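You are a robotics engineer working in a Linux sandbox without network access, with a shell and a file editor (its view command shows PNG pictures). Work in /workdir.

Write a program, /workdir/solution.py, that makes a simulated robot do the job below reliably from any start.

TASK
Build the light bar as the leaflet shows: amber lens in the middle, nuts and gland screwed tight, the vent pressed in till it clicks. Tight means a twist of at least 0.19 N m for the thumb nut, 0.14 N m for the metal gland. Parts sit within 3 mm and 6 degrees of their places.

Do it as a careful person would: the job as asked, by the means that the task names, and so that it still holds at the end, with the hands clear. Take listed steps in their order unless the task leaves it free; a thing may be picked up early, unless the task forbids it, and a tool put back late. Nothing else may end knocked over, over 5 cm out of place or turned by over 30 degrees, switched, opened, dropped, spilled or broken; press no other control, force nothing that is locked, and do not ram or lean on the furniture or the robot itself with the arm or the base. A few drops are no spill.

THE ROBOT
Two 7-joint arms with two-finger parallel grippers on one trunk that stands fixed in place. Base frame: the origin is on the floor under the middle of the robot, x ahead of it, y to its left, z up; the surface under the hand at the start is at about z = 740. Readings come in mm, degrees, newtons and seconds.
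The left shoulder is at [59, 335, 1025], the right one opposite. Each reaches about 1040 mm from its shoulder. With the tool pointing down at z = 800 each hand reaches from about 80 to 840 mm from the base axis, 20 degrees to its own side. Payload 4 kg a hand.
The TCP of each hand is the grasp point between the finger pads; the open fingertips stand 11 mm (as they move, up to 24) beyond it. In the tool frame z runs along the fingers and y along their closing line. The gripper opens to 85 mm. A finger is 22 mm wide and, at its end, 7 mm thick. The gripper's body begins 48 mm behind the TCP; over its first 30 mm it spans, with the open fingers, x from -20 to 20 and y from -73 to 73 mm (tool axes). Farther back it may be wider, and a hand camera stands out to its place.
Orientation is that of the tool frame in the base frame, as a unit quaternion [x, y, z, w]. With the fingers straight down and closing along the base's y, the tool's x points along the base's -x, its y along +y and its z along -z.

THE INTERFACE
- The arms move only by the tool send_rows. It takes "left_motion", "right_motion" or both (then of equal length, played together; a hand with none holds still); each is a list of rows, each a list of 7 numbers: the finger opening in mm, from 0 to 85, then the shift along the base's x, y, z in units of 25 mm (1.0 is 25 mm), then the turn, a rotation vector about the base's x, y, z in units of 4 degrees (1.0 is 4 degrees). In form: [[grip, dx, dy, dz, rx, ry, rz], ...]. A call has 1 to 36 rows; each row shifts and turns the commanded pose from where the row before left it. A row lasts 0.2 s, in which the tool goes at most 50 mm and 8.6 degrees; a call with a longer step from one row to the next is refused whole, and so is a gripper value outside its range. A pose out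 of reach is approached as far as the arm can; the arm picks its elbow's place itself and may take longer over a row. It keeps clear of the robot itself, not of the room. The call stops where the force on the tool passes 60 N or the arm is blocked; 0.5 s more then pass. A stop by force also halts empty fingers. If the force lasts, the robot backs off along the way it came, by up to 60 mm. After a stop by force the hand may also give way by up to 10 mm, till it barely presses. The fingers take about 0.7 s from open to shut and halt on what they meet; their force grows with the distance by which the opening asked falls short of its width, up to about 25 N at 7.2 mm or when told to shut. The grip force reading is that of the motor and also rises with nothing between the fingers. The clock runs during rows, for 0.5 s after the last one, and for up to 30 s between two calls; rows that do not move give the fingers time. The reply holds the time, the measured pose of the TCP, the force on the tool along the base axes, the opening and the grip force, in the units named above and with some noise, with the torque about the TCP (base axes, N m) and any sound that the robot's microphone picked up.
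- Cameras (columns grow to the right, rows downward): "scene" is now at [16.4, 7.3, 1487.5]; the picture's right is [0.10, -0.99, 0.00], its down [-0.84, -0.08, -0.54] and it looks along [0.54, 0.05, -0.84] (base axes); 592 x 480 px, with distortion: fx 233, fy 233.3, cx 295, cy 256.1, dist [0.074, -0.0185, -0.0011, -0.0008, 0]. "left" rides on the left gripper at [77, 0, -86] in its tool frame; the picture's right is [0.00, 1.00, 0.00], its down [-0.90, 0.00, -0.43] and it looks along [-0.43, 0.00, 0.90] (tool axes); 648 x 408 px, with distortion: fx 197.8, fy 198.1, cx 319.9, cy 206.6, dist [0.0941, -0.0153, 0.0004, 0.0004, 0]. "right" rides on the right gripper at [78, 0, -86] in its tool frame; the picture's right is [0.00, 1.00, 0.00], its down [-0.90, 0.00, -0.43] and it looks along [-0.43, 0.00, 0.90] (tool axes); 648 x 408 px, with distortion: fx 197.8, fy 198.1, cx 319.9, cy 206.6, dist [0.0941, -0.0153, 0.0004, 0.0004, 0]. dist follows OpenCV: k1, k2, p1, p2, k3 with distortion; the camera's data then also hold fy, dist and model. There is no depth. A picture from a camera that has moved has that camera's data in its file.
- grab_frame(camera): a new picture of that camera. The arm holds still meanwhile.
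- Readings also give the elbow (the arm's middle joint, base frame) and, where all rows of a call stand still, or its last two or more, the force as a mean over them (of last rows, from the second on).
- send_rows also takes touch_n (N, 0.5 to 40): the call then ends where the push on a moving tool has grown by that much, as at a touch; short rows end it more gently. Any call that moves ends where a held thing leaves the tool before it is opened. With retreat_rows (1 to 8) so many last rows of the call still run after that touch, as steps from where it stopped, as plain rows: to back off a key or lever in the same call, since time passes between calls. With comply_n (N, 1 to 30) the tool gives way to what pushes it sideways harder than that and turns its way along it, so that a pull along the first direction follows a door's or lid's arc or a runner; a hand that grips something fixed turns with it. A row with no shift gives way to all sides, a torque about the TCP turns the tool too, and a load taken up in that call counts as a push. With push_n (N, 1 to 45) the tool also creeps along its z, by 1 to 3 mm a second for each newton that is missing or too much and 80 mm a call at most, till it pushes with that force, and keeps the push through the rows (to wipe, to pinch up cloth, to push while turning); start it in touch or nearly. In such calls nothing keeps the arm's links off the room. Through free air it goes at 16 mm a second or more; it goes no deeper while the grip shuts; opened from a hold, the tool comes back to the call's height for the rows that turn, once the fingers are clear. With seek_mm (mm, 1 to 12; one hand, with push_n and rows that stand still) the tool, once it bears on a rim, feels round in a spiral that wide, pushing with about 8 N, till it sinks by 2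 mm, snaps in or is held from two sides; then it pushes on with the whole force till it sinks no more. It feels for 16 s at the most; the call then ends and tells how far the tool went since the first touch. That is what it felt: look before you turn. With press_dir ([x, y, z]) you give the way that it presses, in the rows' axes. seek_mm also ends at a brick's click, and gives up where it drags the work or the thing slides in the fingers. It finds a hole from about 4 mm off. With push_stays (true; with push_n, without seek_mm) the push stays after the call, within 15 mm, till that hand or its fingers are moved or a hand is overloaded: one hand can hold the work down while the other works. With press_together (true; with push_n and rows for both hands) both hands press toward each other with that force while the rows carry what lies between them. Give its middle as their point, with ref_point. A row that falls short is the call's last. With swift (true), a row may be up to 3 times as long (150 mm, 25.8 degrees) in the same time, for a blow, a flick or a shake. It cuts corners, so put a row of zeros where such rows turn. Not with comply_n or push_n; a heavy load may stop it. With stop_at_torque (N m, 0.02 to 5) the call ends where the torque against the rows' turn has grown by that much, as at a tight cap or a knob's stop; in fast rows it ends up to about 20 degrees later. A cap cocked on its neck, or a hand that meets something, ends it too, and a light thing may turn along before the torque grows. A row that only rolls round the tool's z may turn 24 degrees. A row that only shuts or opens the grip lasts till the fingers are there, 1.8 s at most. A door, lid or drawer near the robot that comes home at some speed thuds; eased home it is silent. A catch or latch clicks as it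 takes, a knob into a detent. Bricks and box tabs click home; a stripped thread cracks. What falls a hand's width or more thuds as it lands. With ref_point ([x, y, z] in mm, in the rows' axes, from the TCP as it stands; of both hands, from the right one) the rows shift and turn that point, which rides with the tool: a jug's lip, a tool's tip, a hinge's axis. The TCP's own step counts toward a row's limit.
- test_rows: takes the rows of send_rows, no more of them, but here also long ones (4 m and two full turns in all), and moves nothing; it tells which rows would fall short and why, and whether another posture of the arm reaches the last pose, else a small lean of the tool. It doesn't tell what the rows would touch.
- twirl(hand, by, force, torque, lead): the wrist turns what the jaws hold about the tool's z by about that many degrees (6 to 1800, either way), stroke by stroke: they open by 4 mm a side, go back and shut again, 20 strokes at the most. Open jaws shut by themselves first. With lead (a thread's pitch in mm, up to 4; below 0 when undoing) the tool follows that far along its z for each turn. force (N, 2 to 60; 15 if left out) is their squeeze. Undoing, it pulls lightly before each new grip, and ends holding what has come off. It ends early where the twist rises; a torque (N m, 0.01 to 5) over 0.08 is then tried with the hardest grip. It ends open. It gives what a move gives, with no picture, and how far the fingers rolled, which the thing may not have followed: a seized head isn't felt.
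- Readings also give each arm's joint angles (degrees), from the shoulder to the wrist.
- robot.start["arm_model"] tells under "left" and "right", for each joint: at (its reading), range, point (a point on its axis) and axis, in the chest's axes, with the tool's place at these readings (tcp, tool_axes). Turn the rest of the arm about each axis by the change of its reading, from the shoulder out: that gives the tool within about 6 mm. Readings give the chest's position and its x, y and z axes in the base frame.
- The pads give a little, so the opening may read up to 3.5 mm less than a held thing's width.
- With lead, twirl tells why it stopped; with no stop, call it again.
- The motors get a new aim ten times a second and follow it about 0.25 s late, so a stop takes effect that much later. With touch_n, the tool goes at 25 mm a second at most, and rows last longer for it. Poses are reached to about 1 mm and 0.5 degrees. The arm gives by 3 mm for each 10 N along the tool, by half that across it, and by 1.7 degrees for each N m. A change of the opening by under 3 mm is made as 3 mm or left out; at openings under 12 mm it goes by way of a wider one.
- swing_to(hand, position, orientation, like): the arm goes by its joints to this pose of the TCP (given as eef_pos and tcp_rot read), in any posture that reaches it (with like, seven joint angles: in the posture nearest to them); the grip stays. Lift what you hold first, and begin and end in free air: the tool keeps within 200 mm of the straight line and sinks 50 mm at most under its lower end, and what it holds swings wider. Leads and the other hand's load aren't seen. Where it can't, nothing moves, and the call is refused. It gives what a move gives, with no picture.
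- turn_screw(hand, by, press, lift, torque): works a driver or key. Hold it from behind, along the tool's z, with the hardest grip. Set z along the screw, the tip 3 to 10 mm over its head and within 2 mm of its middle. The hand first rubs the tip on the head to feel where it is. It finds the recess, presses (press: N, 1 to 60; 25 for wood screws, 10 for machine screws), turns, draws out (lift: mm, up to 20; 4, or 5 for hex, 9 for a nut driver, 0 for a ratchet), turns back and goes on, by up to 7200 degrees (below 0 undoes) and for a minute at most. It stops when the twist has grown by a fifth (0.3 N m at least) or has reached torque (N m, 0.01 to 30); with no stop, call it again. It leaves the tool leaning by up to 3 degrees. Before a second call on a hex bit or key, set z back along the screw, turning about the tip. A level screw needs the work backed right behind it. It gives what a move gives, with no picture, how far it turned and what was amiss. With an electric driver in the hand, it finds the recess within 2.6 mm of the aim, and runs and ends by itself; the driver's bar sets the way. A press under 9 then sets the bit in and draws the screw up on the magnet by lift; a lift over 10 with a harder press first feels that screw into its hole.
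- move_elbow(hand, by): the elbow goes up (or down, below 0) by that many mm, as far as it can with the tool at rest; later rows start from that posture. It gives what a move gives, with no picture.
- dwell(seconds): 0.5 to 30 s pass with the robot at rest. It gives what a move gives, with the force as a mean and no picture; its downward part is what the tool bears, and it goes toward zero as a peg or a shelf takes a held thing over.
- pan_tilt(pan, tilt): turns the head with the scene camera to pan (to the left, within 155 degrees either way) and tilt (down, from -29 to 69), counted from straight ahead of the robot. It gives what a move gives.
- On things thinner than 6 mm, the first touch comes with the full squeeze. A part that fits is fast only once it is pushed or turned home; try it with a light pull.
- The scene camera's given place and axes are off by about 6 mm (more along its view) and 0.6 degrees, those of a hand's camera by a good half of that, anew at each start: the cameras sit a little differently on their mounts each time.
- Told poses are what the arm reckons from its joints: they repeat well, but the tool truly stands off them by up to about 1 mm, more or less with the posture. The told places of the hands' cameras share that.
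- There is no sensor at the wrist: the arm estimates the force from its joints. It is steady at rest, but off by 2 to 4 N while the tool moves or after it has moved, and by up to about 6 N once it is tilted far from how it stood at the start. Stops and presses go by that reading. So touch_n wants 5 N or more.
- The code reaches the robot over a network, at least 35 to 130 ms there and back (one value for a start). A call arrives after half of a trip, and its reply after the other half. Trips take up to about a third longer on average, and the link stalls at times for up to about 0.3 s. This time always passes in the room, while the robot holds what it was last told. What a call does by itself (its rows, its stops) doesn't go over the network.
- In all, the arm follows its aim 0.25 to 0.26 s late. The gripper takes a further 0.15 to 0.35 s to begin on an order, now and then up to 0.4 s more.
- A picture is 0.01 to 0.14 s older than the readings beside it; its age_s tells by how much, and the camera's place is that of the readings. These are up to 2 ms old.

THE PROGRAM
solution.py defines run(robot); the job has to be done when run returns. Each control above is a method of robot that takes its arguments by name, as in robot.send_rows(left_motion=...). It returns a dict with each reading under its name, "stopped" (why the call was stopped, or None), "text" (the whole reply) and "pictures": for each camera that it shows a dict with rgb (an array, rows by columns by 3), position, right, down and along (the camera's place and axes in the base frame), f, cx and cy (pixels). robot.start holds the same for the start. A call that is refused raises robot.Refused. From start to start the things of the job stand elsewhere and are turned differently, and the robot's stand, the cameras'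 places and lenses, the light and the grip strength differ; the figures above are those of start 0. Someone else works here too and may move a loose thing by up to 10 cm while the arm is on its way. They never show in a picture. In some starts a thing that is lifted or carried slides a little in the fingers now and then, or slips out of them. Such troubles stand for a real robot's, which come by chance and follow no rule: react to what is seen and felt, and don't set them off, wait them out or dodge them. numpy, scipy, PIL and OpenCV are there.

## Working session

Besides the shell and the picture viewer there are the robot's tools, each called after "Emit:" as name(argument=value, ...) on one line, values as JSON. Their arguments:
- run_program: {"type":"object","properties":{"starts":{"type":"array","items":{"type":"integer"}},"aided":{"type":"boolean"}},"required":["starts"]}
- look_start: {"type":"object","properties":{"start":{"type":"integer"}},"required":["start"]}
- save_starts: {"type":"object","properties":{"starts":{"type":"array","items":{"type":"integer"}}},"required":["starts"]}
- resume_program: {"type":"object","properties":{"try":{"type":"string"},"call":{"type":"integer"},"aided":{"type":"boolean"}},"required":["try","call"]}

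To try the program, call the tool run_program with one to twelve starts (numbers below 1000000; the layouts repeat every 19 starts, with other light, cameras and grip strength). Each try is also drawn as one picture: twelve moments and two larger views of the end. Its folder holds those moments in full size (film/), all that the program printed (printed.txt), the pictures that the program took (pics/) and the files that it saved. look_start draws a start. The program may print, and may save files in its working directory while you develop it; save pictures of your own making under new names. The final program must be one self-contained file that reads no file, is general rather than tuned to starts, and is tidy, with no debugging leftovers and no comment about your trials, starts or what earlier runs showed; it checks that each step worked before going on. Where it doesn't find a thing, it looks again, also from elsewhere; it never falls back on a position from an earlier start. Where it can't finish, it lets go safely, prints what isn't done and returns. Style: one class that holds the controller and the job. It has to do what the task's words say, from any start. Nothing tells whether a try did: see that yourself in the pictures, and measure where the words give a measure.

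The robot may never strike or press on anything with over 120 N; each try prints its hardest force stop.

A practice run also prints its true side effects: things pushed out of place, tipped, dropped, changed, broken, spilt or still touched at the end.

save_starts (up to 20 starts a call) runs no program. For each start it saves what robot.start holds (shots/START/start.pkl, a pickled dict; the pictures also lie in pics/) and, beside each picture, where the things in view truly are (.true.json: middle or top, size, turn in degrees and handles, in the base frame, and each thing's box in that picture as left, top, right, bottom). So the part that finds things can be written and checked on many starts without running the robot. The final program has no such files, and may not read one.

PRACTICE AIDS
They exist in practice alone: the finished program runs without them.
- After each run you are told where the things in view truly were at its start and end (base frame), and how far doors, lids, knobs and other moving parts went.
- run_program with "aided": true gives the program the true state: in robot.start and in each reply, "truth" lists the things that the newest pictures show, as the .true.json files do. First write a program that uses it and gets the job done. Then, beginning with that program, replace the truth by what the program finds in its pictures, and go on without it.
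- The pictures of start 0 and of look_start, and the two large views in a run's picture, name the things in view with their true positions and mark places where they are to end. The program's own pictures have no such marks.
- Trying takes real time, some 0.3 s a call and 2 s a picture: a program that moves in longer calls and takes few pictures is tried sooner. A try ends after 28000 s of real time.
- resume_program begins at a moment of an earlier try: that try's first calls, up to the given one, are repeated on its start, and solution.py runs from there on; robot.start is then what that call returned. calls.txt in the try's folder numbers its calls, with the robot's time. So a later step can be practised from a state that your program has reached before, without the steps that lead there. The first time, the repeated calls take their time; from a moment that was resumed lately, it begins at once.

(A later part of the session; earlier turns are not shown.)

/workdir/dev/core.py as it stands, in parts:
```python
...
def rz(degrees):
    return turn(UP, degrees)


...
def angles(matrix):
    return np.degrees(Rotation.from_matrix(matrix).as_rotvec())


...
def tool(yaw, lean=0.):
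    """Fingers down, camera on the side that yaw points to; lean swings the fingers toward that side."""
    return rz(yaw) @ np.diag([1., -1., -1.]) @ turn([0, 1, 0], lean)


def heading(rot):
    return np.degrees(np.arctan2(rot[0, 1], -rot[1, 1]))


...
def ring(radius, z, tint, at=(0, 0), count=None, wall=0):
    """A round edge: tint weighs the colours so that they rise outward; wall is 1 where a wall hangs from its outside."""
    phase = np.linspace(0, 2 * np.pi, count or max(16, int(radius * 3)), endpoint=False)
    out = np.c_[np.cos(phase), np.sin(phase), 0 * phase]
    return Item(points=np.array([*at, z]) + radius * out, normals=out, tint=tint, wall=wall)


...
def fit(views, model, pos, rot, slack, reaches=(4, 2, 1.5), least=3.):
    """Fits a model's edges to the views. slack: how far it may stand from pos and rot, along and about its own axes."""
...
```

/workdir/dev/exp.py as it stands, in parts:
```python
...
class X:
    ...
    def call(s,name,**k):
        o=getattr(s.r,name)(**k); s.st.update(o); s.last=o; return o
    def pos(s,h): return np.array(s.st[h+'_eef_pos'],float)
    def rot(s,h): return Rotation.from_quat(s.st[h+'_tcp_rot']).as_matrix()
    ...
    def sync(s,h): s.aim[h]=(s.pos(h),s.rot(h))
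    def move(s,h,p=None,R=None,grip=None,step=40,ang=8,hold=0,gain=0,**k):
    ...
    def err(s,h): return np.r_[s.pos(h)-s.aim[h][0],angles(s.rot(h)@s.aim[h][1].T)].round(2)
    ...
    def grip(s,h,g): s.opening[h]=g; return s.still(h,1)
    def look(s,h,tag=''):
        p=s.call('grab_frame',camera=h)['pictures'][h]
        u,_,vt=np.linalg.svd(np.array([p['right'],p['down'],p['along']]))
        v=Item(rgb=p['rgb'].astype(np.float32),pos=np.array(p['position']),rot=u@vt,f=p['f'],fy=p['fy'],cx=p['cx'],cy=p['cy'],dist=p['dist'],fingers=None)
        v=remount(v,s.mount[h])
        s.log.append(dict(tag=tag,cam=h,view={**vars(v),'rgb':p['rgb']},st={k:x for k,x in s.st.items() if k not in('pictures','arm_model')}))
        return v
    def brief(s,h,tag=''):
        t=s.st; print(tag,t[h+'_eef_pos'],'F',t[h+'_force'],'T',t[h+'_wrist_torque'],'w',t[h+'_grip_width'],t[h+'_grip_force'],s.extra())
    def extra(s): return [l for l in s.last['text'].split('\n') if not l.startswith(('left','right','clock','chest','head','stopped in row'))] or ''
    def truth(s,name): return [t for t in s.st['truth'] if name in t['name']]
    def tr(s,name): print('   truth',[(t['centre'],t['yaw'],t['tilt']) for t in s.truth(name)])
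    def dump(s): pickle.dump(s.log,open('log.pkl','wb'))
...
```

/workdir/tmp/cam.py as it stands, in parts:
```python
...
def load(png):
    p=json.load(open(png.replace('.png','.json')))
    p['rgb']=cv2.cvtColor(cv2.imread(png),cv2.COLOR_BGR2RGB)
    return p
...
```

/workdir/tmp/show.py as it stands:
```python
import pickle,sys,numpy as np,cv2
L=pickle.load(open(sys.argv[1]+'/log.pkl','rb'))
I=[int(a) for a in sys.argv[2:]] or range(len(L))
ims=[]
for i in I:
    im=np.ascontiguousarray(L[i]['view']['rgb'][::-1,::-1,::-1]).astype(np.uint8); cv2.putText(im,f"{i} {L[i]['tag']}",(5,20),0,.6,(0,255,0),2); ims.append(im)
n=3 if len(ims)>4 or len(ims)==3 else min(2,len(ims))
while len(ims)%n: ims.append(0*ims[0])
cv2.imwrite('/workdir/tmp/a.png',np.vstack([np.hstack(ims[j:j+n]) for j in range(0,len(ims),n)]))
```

```bash
cd /workdir && cat runs/021_start0/printed.txt; python3 tmp/show.py runs/021_start0 12 13; tail -2 runs/021_start0/calls.txt
```

```text
0 nut [508.0, -78.0, 782.0] -112.0 [([540.0, 15.0, 759.0], -92.0)] T 0.11 0.09 -0.27 -0.29 -0.27 twist -0.02 0.0
1 nut [508.0, -78.0, 782.0] -125.0 [([540.0, 15.0, 759.0], -92.0)] T -0.19 -0.24 0.09 0.08 0.11 twist -0.03 0.0
2 nut [508.0, -78.0, 782.0] -136.0 [([540.0, 15.0, 759.0], -92.0)] T -0.15 -0.13 0.0 -0.01 -0.01 twist 0.0 0.0
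3 nut [508.0, -78.0, 782.0] -148.0 [([540.0, 15.0, 759.0], -92.0)] T -0.06 0.0 -0.06 -0.04 0.02 twist -0.06 0.0
4 nut [508.0, -78.0, 782.0] -160.0 [([540.0, 15.0, 759.0], -92.0)] T -0.08 -0.03 0.13 -0.07 -0.11 twist 0.04 0.0
5 nut [508.0, -78.0, 782.0] -172.0 [([540.0, 15.0, 759.0], -92.0)] T -0.01 0.02 0.1 -0.01 -0.03 twist 0.02 -0.48
6 nut [508.0, -78.0, 782.0] -173.0 [([540.0, 15.0, 759.0], -92.0)] T -0.11 -0.05 0.0 0.04 -0.04 twist 0.08 0.0
7 nut [508.0, -78.0, 782.0] -173.0 [([540.0, 15.0, 759.0], -92.0)] T 0.03 -0.05 0.28 0.18 0.04 twist 0.14 -0.0
8 nut [508.0, -78.0, 782.0] -173.0 [([540.0, 15.0, 759.0], -92.0)] T -0.01 0.17 -0.03 -0.08 -0.15 twist 0.07 0.0
9 nut [508.0, -78.0, 782.0] -174.0 [([540.0, 15.0, 759.0], -92.0)] T -0.08 -0.06 -0.01 0.07 -0.07 twist 0.14 -0.0
10 nut [508.0, -78.0, 782.0] -174.0 [([540.0, 15.0, 759.0], -92.0)] T -0.15 -0.08 -0.02 -0.08 -0.12 twist 0.04 0.0
11 nut [508.0, -78.0, 782.0] -175.0 [([540.0, 15.0, 759.0], -92.0)] T -0.13 -0.19 0.15 -0.03 0.03 twist -0.06 0.0
{'name': 'metal gland', 'centre': [449.0, -248.0, 752.0], 'size': [24.0, 24.0, 32.0], 'yaw': 57.0, 'tilt': 89, 'foot_top_z': [739.0, 764.0]}
{'name': 'breather vent', 'centre': [498.0, -239.0, 750.0], 'size': [18.0, 18.0, 20.0], 'yaw': -18.0, 'tilt': 0, 'foot_top_z': [740.0, 760.0]}
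{'name': 'metal gland', 'centre': [449.0, -248.0, 752.0], 'size': [24.0, 24.0, 32.0], 'yaw': 57.0, 'tilt': 89, 'foot_top_z': [739.0, 764.0]}
{'name': 'breather vent', 'centre': [498.0, -239.0, 750.0], 'size': [18.0, 18.0, 20.0], 'yaw': -18.0, 'tilt': 0, 'foot_top_z': [740.0, 760.0]}
['finned lamp base', 'potted driver', 'led module', 'flood lens', 'led module', 'amber lens', 'led module', 'flood lens', 'lamp gasket', 'lamp hood', 'thumb nut', 'thumb nut', 'thumb nut', 'thumb nut', 'metal gland', 'breather vent']
674 791.5 s send_rows
675 791.6 s grab_frame
```

View /workdir/tmp/a.png

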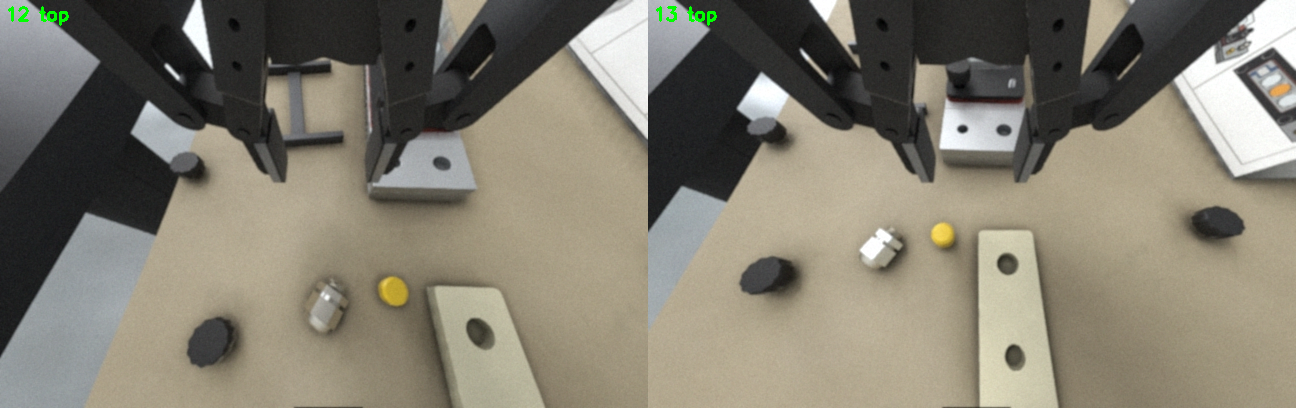

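```bash
cd /workdir && cat > dev/e13.py <<'EOF'
def run(robot):
    b=X(robot); h='right'; T=739.1
    try:
        g=np.array([449-.7,-248+.7,T+12]); u=np.array([np.cos(np.radians(57)),np.sin(np.radians(57)),0])
        R=tool(57+180)
        b.move(h,g-77*R[:,0]+[0,0,60],R,hold=1); b.look(h,'above')
        R=tool(57+180,-30)
        cross=g-u*5.5
        tips=cross+R[:,2]*5/np.cos(np.radians(30)); p=tips-R[:,2]*24.4
        b.move(h,p-R[:,2]*50,R,grip=40,hold=1); b.look(h,'lean'); b.move(h,p-R[:,2]*15,R,gain=1); b.move(h,p,R,touch_n=6); b.brief(h,'down'); print(b.err(h)); b.look(h,'down')
        b.grip(h,12); b.brief(h,'grip'); b.look(h,'grip'); b.tr('gland')
        b.move(h,p+[0,0,70]); b.look(h,'up'); b.tr('gland')
        R2=tool(-20,60); foot=np.array([450,-330,T]); p2=foot+[0,0,21.5]+R2@R.T@(p-cross)
        b.move(h,p2+[0,0,80],tool(-20,0)); b.move(h,p2+[0,0,30],R2,hold=1); b.look(h,'turned'); b.tr('gland'); b.brief(h,'turned'); print(b.err(h),b.st[h+'_joint angles'])
        b.move(h,p2-[0,0,4],R2,touch_n=6); b.brief(h,'set'); print(b.pos(h)-p2); b.look(h,'set'); b.tr('gland')
        b.grip(h,40); b.move(h,b.pos(h)-R2[:,2]*40+[0,0,10]); b.look(h,'free'); b.tr('gland')
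        b.move(h,b.pos(h)+[0,0,50]); R=tool(-20); b.move(h,foot-77*R[:,0]+[0,0,85],R,hold=1); b.look(h,'above'); b.tr('gland')
    finally: b.dump()
EOF
cat dev/core.py dev/exp.py dev/e13.py > solution.py
```

```text
(no output)
```

Emit:
resume_program(try="021_start0", call=675, aided=true)

```text
start 0: the program ran to its end; ended at 815 s after 22 calls; force stops 0; side effects: none; picture: runs/022_start0/film.png
truly, at the start (base frame, mm): finned lamp base middle [542.0, 15.0, 759.0], turned -92.0 degrees; potted driver middle [710.0, 231.0, 751.0], turned 23.0 degrees; led module middle [573.0, 434.0, 744.0], turned -170.0 degrees; reflector cup middle [637.0, 341.0, 752.0], turned -138.0 degrees; flood lens middle [558.0, 344.0, 749.0], turned -5.0 degrees; led module middle [475.0, 490.0, 744.0], turned 105.0 degrees; reflector cup middle [445.0, 236.0, 752.0], turned 176.0 degrees; amber lens middle [398.0, 379.0, 749.0], turned -50.0 degrees; led module middle [360.0, 303.0, 744.0], turned -23.0 degrees; reflector cup middle [636.0, 168.0, 752.0], turned -6.0 degrees; flood lens middle [642.0, 231.0, 749.0], turned 12.0 degrees; lamp gasket middle [411.0, -29.0, 754.0], turned -84.0 degrees; lamp hood middle [686.0, -15.0, 761.0], turned -90.0 degrees; thumb nut middle [618.0, -224.0, 749.0], turned -94.0 degrees; thumb nut middle [717.0, -226.0, 749.0], turned -122.0 degrees; thumb nut middle [317.0, -128.0, 749.0], turned 158.0 degrees
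truly, at the end (base frame, mm): finned lamp base middle [540.0, 15.0, 759.0], turned -92.0 degrees; potted driver middle [544.0, 119.0, 775.0], turned 88.0 degrees; led module middle [542.0, 72.0, 768.0], turned -92.0 degrees; flood lens middle [541.0, 72.0, 794.0], turned -98.0 degrees; led module middle [540.0, 25.0, 768.0], turned 88.0 degrees; amber lens middle [540.0, 25.0, 794.0], turned -144.0 degrees; led module middle [538.0, -22.0, 768.0], turned -92.0 degrees; flood lens middle [537.0, -22.0, 794.0], turned 6.0 degrees; lamp gasket middle [541.0, 45.0, 766.0], turned -92.0 degrees; lamp hood middle [541.0, 46.0, 789.0], turned -92.0 degrees; thumb nut middle [508.0, -78.0, 782.0], turned -175.0 degrees; thumb nut middle [717.0, -226.0, 749.0], turned -122.0 degrees; thumb nut middle [317.0, -128.0, 749.0], turned 158.0 degrees; thumb nut middle [375.0, -266.0, 749.0], turned 116.0 degrees; metal gland middle [459.0, -332.0, 752.0], turned 171.0 degrees; breather vent middle [498.0, -239.0, 750.0], turned -18.0 degrees
down [439.9, -259.6, 767.6] F [0.8, -1.2, 3.0] T [0.1, -0.17, 0.05] w 40.0 0.0 
[-0.33  0.12  0.37 -0.25  0.05  0.08]
grip [439.7, -259.5, 767.6] F [0.5, -1.8, 2.3] T [0.23, -0.21, 0.07] w 23.7 24.6 
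   truth [([449.0, -247.0, 752.0], 108.0, 89)]
   truth [([448.0, -247.0, 822.0], 108.0, 89)]
   truth [([442.0, -326.0, 803.0], 162.0, 27)]
turned [434.6, -323.8, 823.1] F [-0.5, -0.4, 1.0] T [0.26, -0.03, 0.12] w 23.7 24.6 ['taken']
[-0.24  0.68 23.19  9.8  26.82  0.18] [-0.9, 29.2, -20.9, 145.2, 124.4, 33.8, -157.6]
set [435.5, -323.6, 789.8] F [-0.1, -2.6, -0.2] T [0.46, -0.25, 0.19] w 23.7 25.0 
[ 0.66  0.88 19.89]
   truth [([443.0, -326.0, 769.0], 162.0, 27)]
   truth [([459.0, -332.0, 752.0], 171.0, 89)]
   truth [([459.0, -332.0, 752.0], 171.0, 89)]
```

```bash
cd /workdir; python3 tmp/show.py runs/022_start0; tail -2 runs/022_start0/calls.txt
```

```text
696 815.1 s send_rows
697 815.1 s grab_frame
```

View /workdir/tmp/a.png

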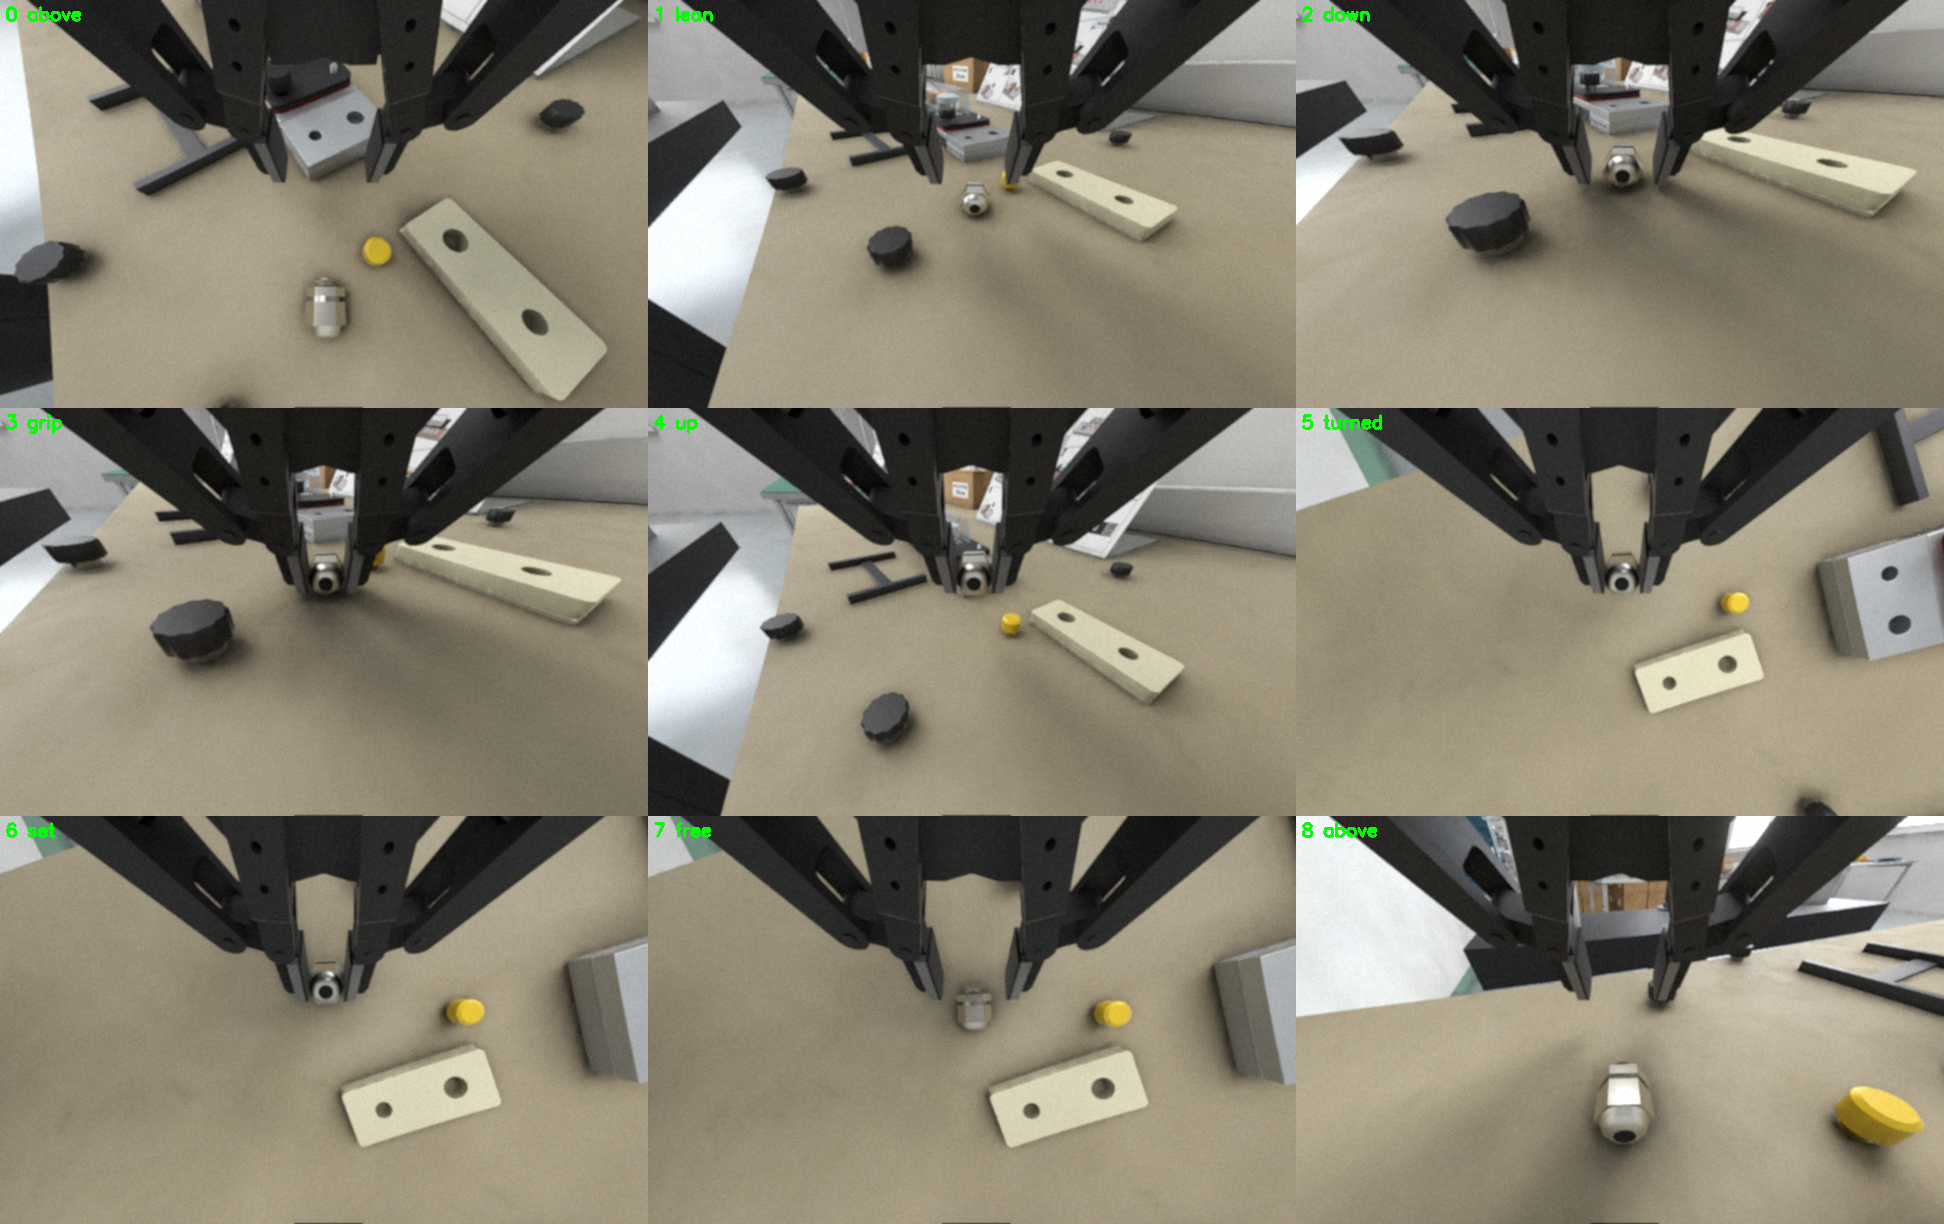

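```bash
cd /workdir && tail -23 runs/022_start0/calls.txt | head -14; python3 -c "
import pickle
s=pickle.load(open('shots/0/start.pkl','rb'))
for h in ('left','right'):
    m=s['arm_model'][h]
    print(h, type(m))
    for k,v in (m.items() if isinstance(m,dict) else enumerate(m)): print('  ',k,v)
"
cat > dev/e14.py <<'EOF'
def run(robot):
    b=X(robot); h='right'; T=739.1
    try:
        b.opening[h]=12
        g=np.array([449-.7,-248+.7,T+12]); u=np.array([np.cos(np.radians(57)),np.sin(np.radians(57)),0])
        R=tool(57+180,-30)
        cross=g-u*5.5
        tips=cross+R[:,2]*5/np.cos(np.radians(30)); p=tips-R[:,2]*24.4
        def test(*poses):
            p0,R0=b.aim[h]; rows=[]
            for p1,R1 in poses:
                rows.append([12.,*map(float,(p1-p0)/25),*map(float,angles(R1@R0.T)/4)]); p0,R0=p1,R1
            o=robot.test_rows(right_motion=rows); print({k:v for k,v in o.items() if not k.startswith(('left','right','chest','head','truth','text','pictures'))}, [l for l in o['text'].split('\n') if not l.startswith(('left_','right_','clock','chest','head'))])
        for foot,yaw in (([450,-330,T],-20),([650,-330,T],0),([900,-330,T],0),([600,-330,T],-60)):
            R2=tool(yaw,60); p2=np.array(foot)+[0,0,21.5]+R2@R.T@(p-cross)
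            test((p2+[0,0,80],tool(yaw)),(p2+[0,0,30],R2),(p2,R2))
        test((np.array([900,100,800]),tool(-90)))
        R2=tool(0,60); foot=np.array([660,-340,T]); p2=foot+[0,0,21.5]+R2@R.T@(p-cross)
        b.move(h,p2+[0,0,80],tool(0,0)); b.move(h,p2+[0,0,30],R2,hold=1); b.look(h,'turned'); b.tr('gland'); b.brief(h,'turned'); print(b.err(h),b.st[h+'_joint angles'])
        b.move(h,p2-[0,0,4],R2,touch_n=6); b.brief(h,'set'); print(b.pos(h)-p2); b.look(h,'set'); b.tr('gland')
        b.grip(h,40); b.move(h,b.pos(h)-R2[:,2]*40+[0,0,10]); b.look(h,'free'); b.tr('gland')
        b.move(h,b.pos(h)+[0,0,50]); R=tool(0); b.move(h,foot-77*R[:,0]+[0,0,85],R,hold=1); b.look(h,'above'); b.tr('gland')
    finally: b.dump()
EOF
cat dev/core.py dev/exp.py dev/e14.py > solution.py
```

```text
675 791.6 s grab_frame
676 793.4 s send_rows
677 793.4 s grab_frame
678 795.3 s send_rows
679 795.4 s grab_frame
680 796.3 s send_rows
681 797.5 s send_rows
682 797.5 s grab_frame
683 798.7 s send_rows
684 798.7 s grab_frame
685 799.7 s send_rows
686 799.7 s grab_frame
687 803.7 s send_rows
688 806.8 s send_rows
left <class 'dict'>
   at [-9.95, 20.68, -28.97, 88.93, 10.3, 73.03, 159.53]
   range [[-175.0, 175.0], [-126.0, 126.0], [-175.0, 175.0], [2.0, 145.0], [-175.0, 175.0], [-117.0, 117.0], [-175.0, 175.0]]
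   point [[60.0, 330.0, -128.4], [59.1, 335.3, 0.0], [131.2, 354.4, 196.8], [202.4, 361.3, 394.7], [387.4, 285.5, 335.1], [482.2, 249.9, 304.2], [482.3, 249.7, 136.8]]
   axis [[0.0, 0.0, -1.0], [-0.1728, 0.985, 0.0], [0.3478, 0.061, 0.9356], [0.2952, 0.94, -0.1711], [0.8962, -0.3345, -0.2914], [0.3497, 0.9369, 0.0], [0.0005, -0.0002, -1.0]]
   slides [False, False, False, False, False, False, False]
   tcp [482.3, 249.7, -5.3]
   tool_axes [[-1.0, 0.0, -0.0005], [0.0, 1.0, -0.0002], [0.0005, -0.0002, -1.0]]
right <class 'dict'>
   at [-0.31, 31.99, -35.92, 78.63, 18.63, 75.41, 143.83]
   range [[-175.0, 175.0], [-126.0, 126.0], [-175.0, 175.0], [2.0, 145.0], [-175.0, 175.0], [-117.0, 117.0], [-175.0, 175.0]]
   point [[60.0, -330.0, -128.4], [60.0, -335.4, 0.0], [171.4, -342.3, 178.4], [279.7, -337.8, 358.8], [439.3, -213.6, 308.0], [522.0, -153.0, 281.1], [521.4, -152.7, 113.7]]
   axis [[0.0, 0.0, 1.0], [0.0053, 1.0, 0.0], [-0.5298, 0.0028, -0.8481], [-0.4932, 0.8125, 0.3108], [-0.7809, -0.5709, 0.2535], [-0.5898, 0.8076, 0.0019], [0.0024, -0.0006, 1.0]]
   slides [False, False, False, False, False, False, False]
   tcp [521.1, -152.6, -28.4]
   tool_axes [[-1.0, 0.0004, 0.0024], [0.0004, 1.0, 0.0006], [-0.0024, 0.0006, -1.0]]
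```

Emit:
resume_program(try="022_start0", call=686, aided=true)

```text
start 0: the program ran to its end; ended at 816 s after 16 calls; force stops 0; side effects: none; picture: runs/023_start0/film.png
truly, at the start (base frame, mm): finned lamp base middle [542.0, 15.0, 759.0], turned -92.0 degrees; potted driver middle [710.0, 231.0, 751.0], turned 23.0 degrees; led module middle [573.0, 434.0, 744.0], turned -170.0 degrees; reflector cup middle [637.0, 341.0, 752.0], turned -138.0 degrees; flood lens middle [558.0, 344.0, 749.0], turned -5.0 degrees; led module middle [475.0, 490.0, 744.0], turned 105.0 degrees; reflector cup middle [445.0, 236.0, 752.0], turned 176.0 degrees; amber lens middle [398.0, 379.0, 749.0], turned -50.0 degrees; led module middle [360.0, 303.0, 744.0], turned -23.0 degrees; reflector cup middle [636.0, 168.0, 752.0], turned -6.0 degrees; flood lens middle [642.0, 231.0, 749.0], turned 12.0 degrees; lamp gasket middle [411.0, -29.0, 754.0], turned -84.0 degrees; lamp hood middle [686.0, -15.0, 761.0], turned -90.0 degrees; thumb nut middle [618.0, -224.0, 749.0], turned -94.0 degrees; thumb nut middle [717.0, -226.0, 749.0], turned -122.0 degrees; thumb nut middle [317.0, -128.0, 749.0], turned 158.0 degrees
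truly, at the end (base frame, mm): finned lamp base middle [540.0, 15.0, 759.0], turned -92.0 degrees; potted driver middle [544.0, 119.0, 775.0], turned 88.0 degrees; led module middle [542.0, 72.0, 768.0], turned -92.0 degrees; flood lens middle [541.0, 72.0, 794.0], turned -98.0 degrees; led module middle [540.0, 25.0, 768.0], turned 88.0 degrees; amber lens middle [540.0, 25.0, 794.0], turned -144.0 degrees; led module middle [538.0, -22.0, 768.0], turned -92.0 degrees; flood lens middle [537.0, -22.0, 794.0], turned 6.0 degrees; lamp gasket middle [541.0, 45.0, 766.0], turned -92.0 degrees; lamp hood middle [541.0, 46.0, 789.0], turned -92.0 degrees; thumb nut middle [508.0, -78.0, 782.0], turned -175.0 degrees; thumb nut middle [717.0, -226.0, 749.0], turned -122.0 degrees; thumb nut middle [317.0, -128.0, 749.0], turned 158.0 degrees; thumb nut middle [375.0, -266.0, 749.0], turned 116.0 degrees; metal gland middle [661.0, -339.0, 756.0], turned -178.0 degrees; breather vent middle [498.0, -239.0, 750.0], turned -18.0 degrees
{'stopped': None} ['right hand would fall short: row 2, 3 (row 2: joint 4 at its end (1 is at the shoulder); short by 23.0 mm and 28.0 degrees; no clear posture reaches the last pose from here; it does with the tool turned by [-9.0, -8.0, -9.0] degrees about the base axes)']
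{'stopped': None, 'every row is in reach': ''} ['every row is in reach']
{'stopped': None} ['right hand would fall short: row 1, 2 (row 1: joint 4 at its end (1 is at the shoulder); short by 112.0 mm and 31.0 degrees; another posture of the arm reaches the last pose)']
{'stopped': None, 'every row is in reach': ''} ['every row is in reach']
{'stopped': None} ['right hand would fall short: row 1 (row 1: joint 4 at its end (1 is at the shoulder); short by 182.0 mm and 14.0 degrees; no clear posture reaches the last pose from here)']
   truth [([661.0, -339.0, 786.0], -178.0, 2)]
turned [643.7, -339.5, 799.7] F [0.2, -1.1, 1.6] T [0.2, -0.14, 0.04] w 23.7 25.0 ['taken']
[-0.17  0.5  -0.21  0.16 -0.   -0.04] [-40.3, 75.9, -55.4, 129.0, 167.0, 71.5, -121.1]
set [644.4, -338.7, 769.9] F [1.8, -1.0, 3.3] T [0.28, 0.33, -0.03] w 23.7 25.2 
[ 0.53  1.3  -0.01]
   truth [([661.0, -339.0, 756.0], -178.0, 1)]
   truth [([661.0, -339.0, 756.0], -178.0, 0)]
   truth [([661.0, -339.0, 756.0], -178.0, 0)]
```

```bash
cd /workdir; cat runs/023_start0/printed.txt; python3 tmp/show.py runs/023_start0; tail -2 runs/023_start0/calls.txt
```

```text
{'stopped': None} ['right hand would fall short: row 2, 3 (row 2: joint 4 at its end (1 is at the shoulder); short by 23.0 mm and 28.0 degrees; no clear posture reaches the last pose from here; it does with the tool turned by [-9.0, -8.0, -9.0] degrees about the base axes)']
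{'stopped': None, 'every row is in reach': ''} ['every row is in reach']
{'stopped': None} ['right hand would fall short: row 1, 2 (row 1: joint 4 at its end (1 is at the shoulder); short by 112.0 mm and 31.0 degrees; another posture of the arm reaches the last pose)']
{'stopped': None, 'every row is in reach': ''} ['every row is in reach']
{'stopped': None} ['right hand would fall short: row 1 (row 1: joint 4 at its end (1 is at the shoulder); short by 182.0 mm and 14.0 degrees; no clear posture reaches the last pose from here)']
   truth [([661.0, -339.0, 786.0], -178.0, 2)]
turned [643.7, -339.5, 799.7] F [0.2, -1.1, 1.6] T [0.2, -0.14, 0.04] w 23.7 25.0 ['taken']
[-0.17  0.5  -0.21  0.16 -0.   -0.04] [-40.3, 75.9, -55.4, 129.0, 167.0, 71.5, -121.1]
set [644.4, -338.7, 769.9] F [1.8, -1.0, 3.3] T [0.28, 0.33, -0.03] w 23.7 25.2 
[ 0.53  1.3  -0.01]
   truth [([661.0, -339.0, 756.0], -178.0, 1)]
   truth [([661.0, -339.0, 756.0], -178.0, 0)]
   truth [([661.0, -339.0, 756.0], -178.0, 0)]
701 816.3 s send_rows
702 816.4 s grab_frame
```

View /workdir/tmp/a.png

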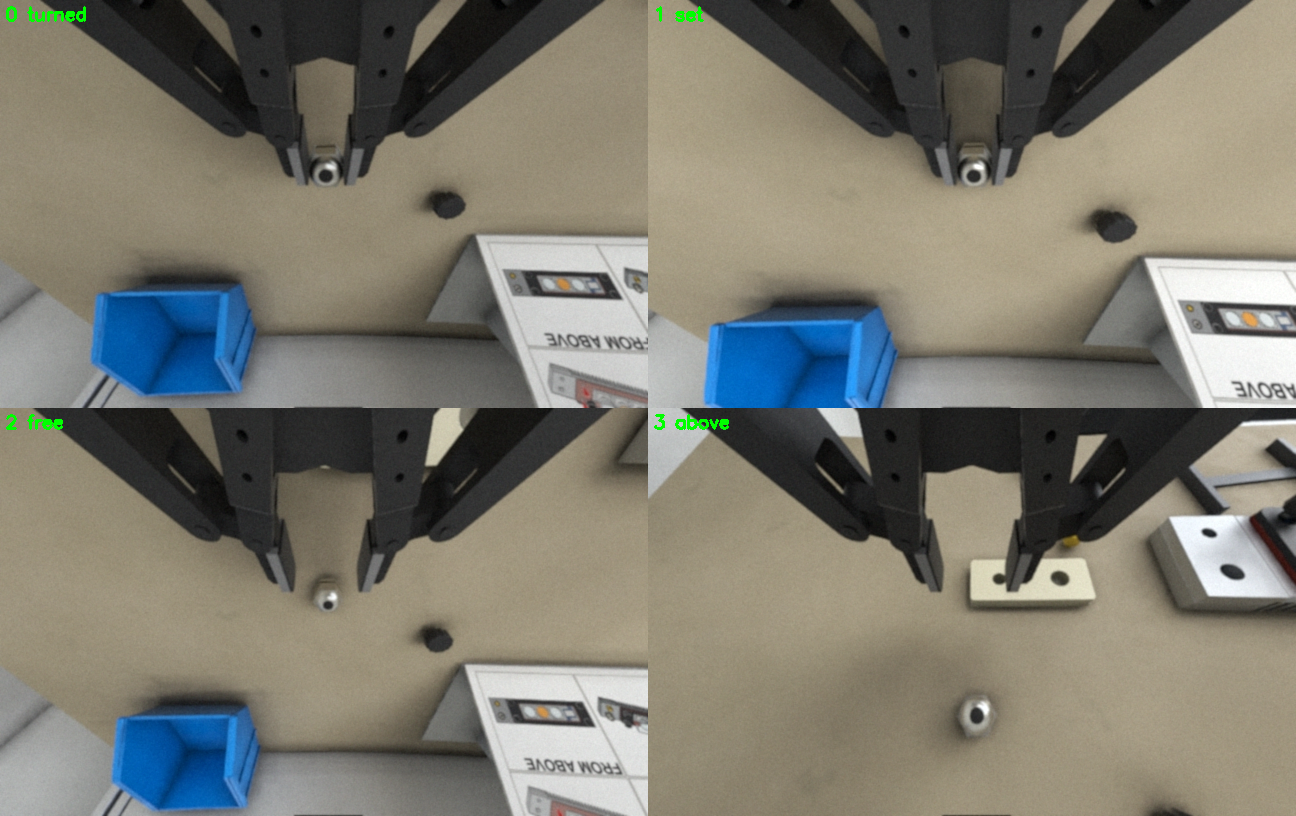

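```bash
cd /workdir && cat > dev/e15.py <<'EOF'
def run(robot):
    b=X(robot); h='right'; T=739.1
    try:
        v=b.look(h,'above')
        c=np.array([660.5,-338.5,T]); R=tool(0)
        f=fit([v],[ring(4.,32.,(1,1,1))],c,np.eye(3),[5,5,.01,.01,.01,.01]); print('gland',f.pos,f.share)
        g=f.pos+[0,0,12+24.4]; b.move(h,g+[0,0,30],grip=40); b.move(h,g+[0,0,3],gain=1); b.move(h,g,gain=.7); b.grip(h,12); b.brief(h,'grip')
        rel=b.rot(h).T@(f.pos-b.pos(h)); b.move(h,g+[0,0,80])
        f=fit([b.look(h,'held')],[ring(4.,32.,(1,1,1))],b.pos(h)+b.rot(h)@rel,np.eye(3),[5,5,.01,.01,.01,.01]); print('rel',rel,b.rot(h).T@(f.pos-b.pos(h)),f.share)
        B=np.array([540.0,14.8,763.0]); by=-92.; R=tool(by)
        b.move(h,B+rz(by)@[146.7-77,0,95],R,hold=1)
        holes=[ring(7.85,0,(1,1,1),(146.7,20.1)),ring(5.55,0,(1,1,1),(146.7,-21.9))]
        v=b.look(h,'holes'); P=[]
        for e,at in zip(holes,((146.7,20.1,0),(146.7,-21.9,0))):
            f=fit([v],[e],B,rz(by),[5,5,.01,.01,.01,.01]); print('hole',f.pos,f.share); P.append(f.pos+rz(by)@at)
        print(P); tgt=P[0]; rel[1]=0
        b.move(h,tgt+[0,0,30]-R@rel,R); b.move(h,tgt+[0,0,6]-R@rel,R,gain=1,hold=1); b.look(h,'over'); f0=b.st[h+'_force'][2]
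        for z in np.arange(4.5,-9,-1.5):
            b.move(h,tgt+[0,0,z]-R@rel,R,gain=.5 if z>0 else 0,hold=2)
            print('  z',round(z,1),b.err(h),b.st[h+'_force'],b.extra())
            if b.st[h+'_force'][2]-f0>5: break
        b.look(h,'down'); b.tr('gland'); c=b.pos(h)
        b.grip(h,38); b.look(h,'let go'); b.tr('gland')
        n=0
        for i in range(20):
            b.move(h,[c[0],c[1],b.pos(h)[2]],tool(by+120),gain=1,ang=8)
            o=b.call('twirl',hand=h,by=120,force=15,torque=.2,lead=1.5); ex=b.extra(); b.sync(h); b.opening[h]=b.st[h+'_grip_width']
            b.look(h,'s%d'%i); t=b.truth('gland')[0]; Bt=b.truth('base')
            print(i,round(b.st['clock']),t['centre'],t['yaw'],t['tilt'],'base',[(x['centre'],x['yaw']) for x in Bt],'w',b.st[h+'_grip_width'],b.pos(h),round(heading(b.rot(h)),1),ex)
            if o['stopped']: n+=1
            if n>1: break
    finally: b.dump()
EOF
cat dev/core.py dev/exp.py dev/e15.py > solution.py
```

```text
(no output)
```

Emit:
resume_program(try="023_start0", call=702, aided=true)

```text
start 0: the program crashed; ended at 966 s after 51 calls; force stops 0; side effects: none; picture: runs/024_start0/film.png
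truly, at the start (base frame, mm): finned lamp base middle [542.0, 15.0, 759.0], turned -92.0 degrees; potted driver middle [710.0, 231.0, 751.0], turned 23.0 degrees; led module middle [573.0, 434.0, 744.0], turned -170.0 degrees; reflector cup middle [637.0, 341.0, 752.0], turned -138.0 degrees; flood lens middle [558.0, 344.0, 749.0], turned -5.0 degrees; led module middle [475.0, 490.0, 744.0], turned 105.0 degrees; reflector cup middle [445.0, 236.0, 752.0], turned 176.0 degrees; amber lens middle [398.0, 379.0, 749.0], turned -50.0 degrees; led module middle [360.0, 303.0, 744.0], turned -23.0 degrees; reflector cup middle [636.0, 168.0, 752.0], turned -6.0 degrees; flood lens middle [642.0, 231.0, 749.0], turned 12.0 degrees; lamp gasket middle [411.0, -29.0, 754.0], turned -84.0 degrees; lamp hood middle [686.0, -15.0, 761.0], turned -90.0 degrees; thumb nut middle [618.0, -224.0, 749.0], turned -94.0 degrees; thumb nut middle [717.0, -226.0, 749.0], turned -122.0 degrees; thumb nut middle [317.0, -128.0, 749.0], turned 158.0 degrees
truly, at the end (base frame, mm): finned lamp base middle [539.0, 15.0, 759.0], turned -92.0 degrees; potted driver middle [544.0, 118.0, 775.0], turned 87.0 degrees; led module middle [541.0, 71.0, 768.0], turned -92.0 degrees; flood lens middle [541.0, 72.0, 794.0], turned -98.0 degrees; led module middle [540.0, 24.0, 768.0], turned 88.0 degrees; reflector cup middle [539.0, 24.0, 778.0], turned 83.0 degrees; amber lens middle [539.0, 24.0, 794.0], turned -144.0 degrees; led module middle [538.0, -22.0, 768.0], turned -92.0 degrees; reflector cup middle [537.0, -22.0, 778.0], turned -14.0 degrees; flood lens middle [537.0, -22.0, 794.0], turned 6.0 degrees; lamp gasket middle [541.0, 45.0, 766.0], turned -92.0 degrees; lamp hood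 middle [540.0, 45.0, 789.0], turned -92.0 degrees; thumb nut middle [508.0, -78.0, 782.0], turned -175.0 degrees; thumb nut middle [717.0, -226.0, 749.0], turned -122.0 degrees; thumb nut middle [317.0, -128.0, 749.0], turned 158.0 degrees; thumb nut middle [375.0, -266.0, 749.0], turned 116.0 degrees
] [-0.19 -0.94 37.3 ] 0.875
hole [537.45  15.31 763.  ] 1.0
hole [537.49  15.58 763.  ] 1.0
[array([ 552.42, -132.  ,  763.  ]), array([ 510.48, -130.26,  763.  ])]
  z 4.5 [ 0.58 -0.08  0.3  -0.   -0.16  0.06] [-1.2, -0.2, -0.2] 
  z 3.0 [-0.22 -0.08  0.6   0.09  0.4  -0.43] [-0.3, -1.4, -0.9] 
  z 1.5 [ 0.08 -0.08 -0.7   0.08 -0.08  0.06] [-0.6, -0.6, -1.0] 
  z 0.0 [ 0.08  0.02 -1.    0.08 -0.08  0.06] [0.3, -0.2, -1.0] 
  z -1.5 [ 0.08  0.02  0.5  -0.   -0.16  0.06] [-0.9, -1.0, 3.1] 
  z -3.0 [ 0.08  0.02  1.9  -0.   -0.16  0.06] [-1.0, -1.3, 5.1] 
   truth [([553.0, -133.0, 779.0], 91.0, 0)]
   truth [([553.0, -133.0, 779.0], 91.0, 0)]
0 848 [553.0, -133.0, 778.0] -29.0 0 base [([539.0, 15.0, 759.0], -92.0)] w 35.2 [ 552.3 -134.1  797.1] -92.1 ['fingers rolled: 120.0', 'strokes: 2']
1 860 [553.0, -133.0, 778.0] -149.0 0 base [([539.0, 15.0, 759.0], -92.0)] w 35.2 [ 552.5 -132.7  796.3] -91.9 ['fingers rolled: 120.0', 'strokes: 2']
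2 871 [553.0, -133.0, 777.0] 91.0 0 base [([539.0, 15.0, 759.0], -92.0)] w 35.2 [ 552.9 -134.   796.5] -91.9 ['fingers rolled: 120.0', 'strokes: 2']
3 883 [553.0, -133.0, 777.0] -29.0 0 base [([539.0, 15.0, 759.0], -92.0)] w 35.2 [ 552.8 -133.4  796.2] -91.9 ['fingers rolled: 120.0', 'strokes: 2']
4 895 [553.0, -133.0, 776.0] -149.0 0 base [([539.0, 15.0, 759.0], -92.0)] w 35.2 [ 552.9 -133.5  796.7] -91.9 ['fingers rolled: 120.0', 'strokes: 2']
5 908 [553.0, -133.0, 776.0] 91.0 0 base [([539.0, 15.0, 759.0], -92.0)] w 35.2 [ 553.  -133.6  796.1] -91.6 ['fingers rolled: 120.0', 'strokes: 2']
6 920 [553.0, -133.0, 775.0] -28.0 0 base [([539.0, 15.0, 759.0], -92.0)] w 35.2 [ 552.9 -134.2  796.1] -92.4 ['fingers rolled: 120.0', 'strokes: 2']
7 932 [553.0, -133.0, 775.0] -148.0 0 base [([539.0, 15.0, 759.0], -92.0)] w 35.2 [ 553.2 -133.9  795.5] -91.9 ['fingers rolled: 120.0', 'strokes: 2']
8 951 [553.0, -133.0, 774.0] 99.0 0 base [([539.0, 15.0, 759.0], -92.0)] w 36.0 [ 553.  -133.4  795.7] -65.1 ['fingers rolled: 81.0', 'strokes: 3', 'stopped: the twist at the wrist rose to the torque asked for']
Traceback (most recent call last):
  File "solution.py", line 241, in run
    b.look(h,'s%d'%i); t=b.truth('gland')[0]; Bt=b.truth('base')
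                         ~~~~~~~~~~~~~~~~^^^
IndexError: list index out of range
```

```bash
cd /workdir; cat runs/024_start0/printed.txt; python3 tmp/show.py runs/024_start0 1 2 3 4 5 -1; tail -2 runs/024_start0/calls.txt
```

```text
gland [ 659.71 -338.41  739.1 ] 1.0
grip [659.4, -338.1, 776.4] F [1.3, -2.0, 0.5] T [0.33, -0.19, -0.15] w 23.7 24.5 
rel [ 0.08  0.16 37.3 ] [-0.19 -0.94 37.3 ] 0.875
hole [537.45  15.31 763.  ] 1.0
hole [537.49  15.58 763.  ] 1.0
[array([ 552.42, -132.  ,  763.  ]), array([ 510.48, -130.26,  763.  ])]
  z 4.5 [ 0.58 -0.08  0.3  -0.   -0.16  0.06] [-1.2, -0.2, -0.2] 
  z 3.0 [-0.22 -0.08  0.6   0.09  0.4  -0.43] [-0.3, -1.4, -0.9] 
  z 1.5 [ 0.08 -0.08 -0.7   0.08 -0.08  0.06] [-0.6, -0.6, -1.0] 
  z 0.0 [ 0.08  0.02 -1.    0.08 -0.08  0.06] [0.3, -0.2, -1.0] 
  z -1.5 [ 0.08  0.02  0.5  -0.   -0.16  0.06] [-0.9, -1.0, 3.1] 
  z -3.0 [ 0.08  0.02  1.9  -0.   -0.16  0.06] [-1.0, -1.3, 5.1] 
   truth [([553.0, -133.0, 779.0], 91.0, 0)]
   truth [([553.0, -133.0, 779.0], 91.0, 0)]
0 848 [553.0, -133.0, 778.0] -29.0 0 base [([539.0, 15.0, 759.0], -92.0)] w 35.2 [ 552.3 -134.1  797.1] -92.1 ['fingers rolled: 120.0', 'strokes: 2']
1 860 [553.0, -133.0, 778.0] -149.0 0 base [([539.0, 15.0, 759.0], -92.0)] w 35.2 [ 552.5 -132.7  796.3] -91.9 ['fingers rolled: 120.0', 'strokes: 2']
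2 871 [553.0, -133.0, 777.0] 91.0 0 base [([539.0, 15.0, 759.0], -92.0)] w 35.2 [ 552.9 -134.   796.5] -91.9 ['fingers rolled: 120.0', 'strokes: 2']
3 883 [553.0, -133.0, 777.0] -29.0 0 base [([539.0, 15.0, 759.0], -92.0)] w 35.2 [ 552.8 -133.4  796.2] -91.9 ['fingers rolled: 120.0', 'strokes: 2']
4 895 [553.0, -133.0, 776.0] -149.0 0 base [([539.0, 15.0, 759.0], -92.0)] w 35.2 [ 552.9 -133.5  796.7] -91.9 ['fingers rolled: 120.0', 'strokes: 2']
5 908 [553.0, -133.0, 776.0] 91.0 0 base [([539.0, 15.0, 759.0], -92.0)] w 35.2 [ 553.  -133.6  796.1] -91.6 ['fingers rolled: 120.0', 'strokes: 2']
6 920 [553.0, -133.0, 775.0] -28.0 0 base [([539.0, 15.0, 759.0], -92.0)] w 35.2 [ 552.9 -134.2  796.1] -92.4 ['fingers rolled: 120.0', 'strokes: 2']
7 932 [553.0, -133.0, 775.0] -148.0 0 base [([539.0, 15.0, 759.0], -92.0)] w 35.2 [ 553.2 -133.9  795.5] -91.9 ['fingers rolled: 120.0', 'strokes: 2']
8 951 [553.0, -133.0, 774.0] 99.0 0 base [([539.0, 15.0, 759.0], -92.0)] w 36.0 [ 553.  -133.4  795.7] -65.1 ['fingers rolled: 81.0', 'strokes: 3', 'stopped: the twist at the wrist rose to the torque asked for']
Traceback (most recent call last):
  File "solution.py", line 241, in run
    b.look(h,'s%d'%i); t=b.truth('gland')[0]; Bt=b.truth('base')
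                         ~~~~~~~~~~~~~~~~^^^
IndexError: list index out of range
752 965.7 s twirl
753 965.8 s grab_frame
```

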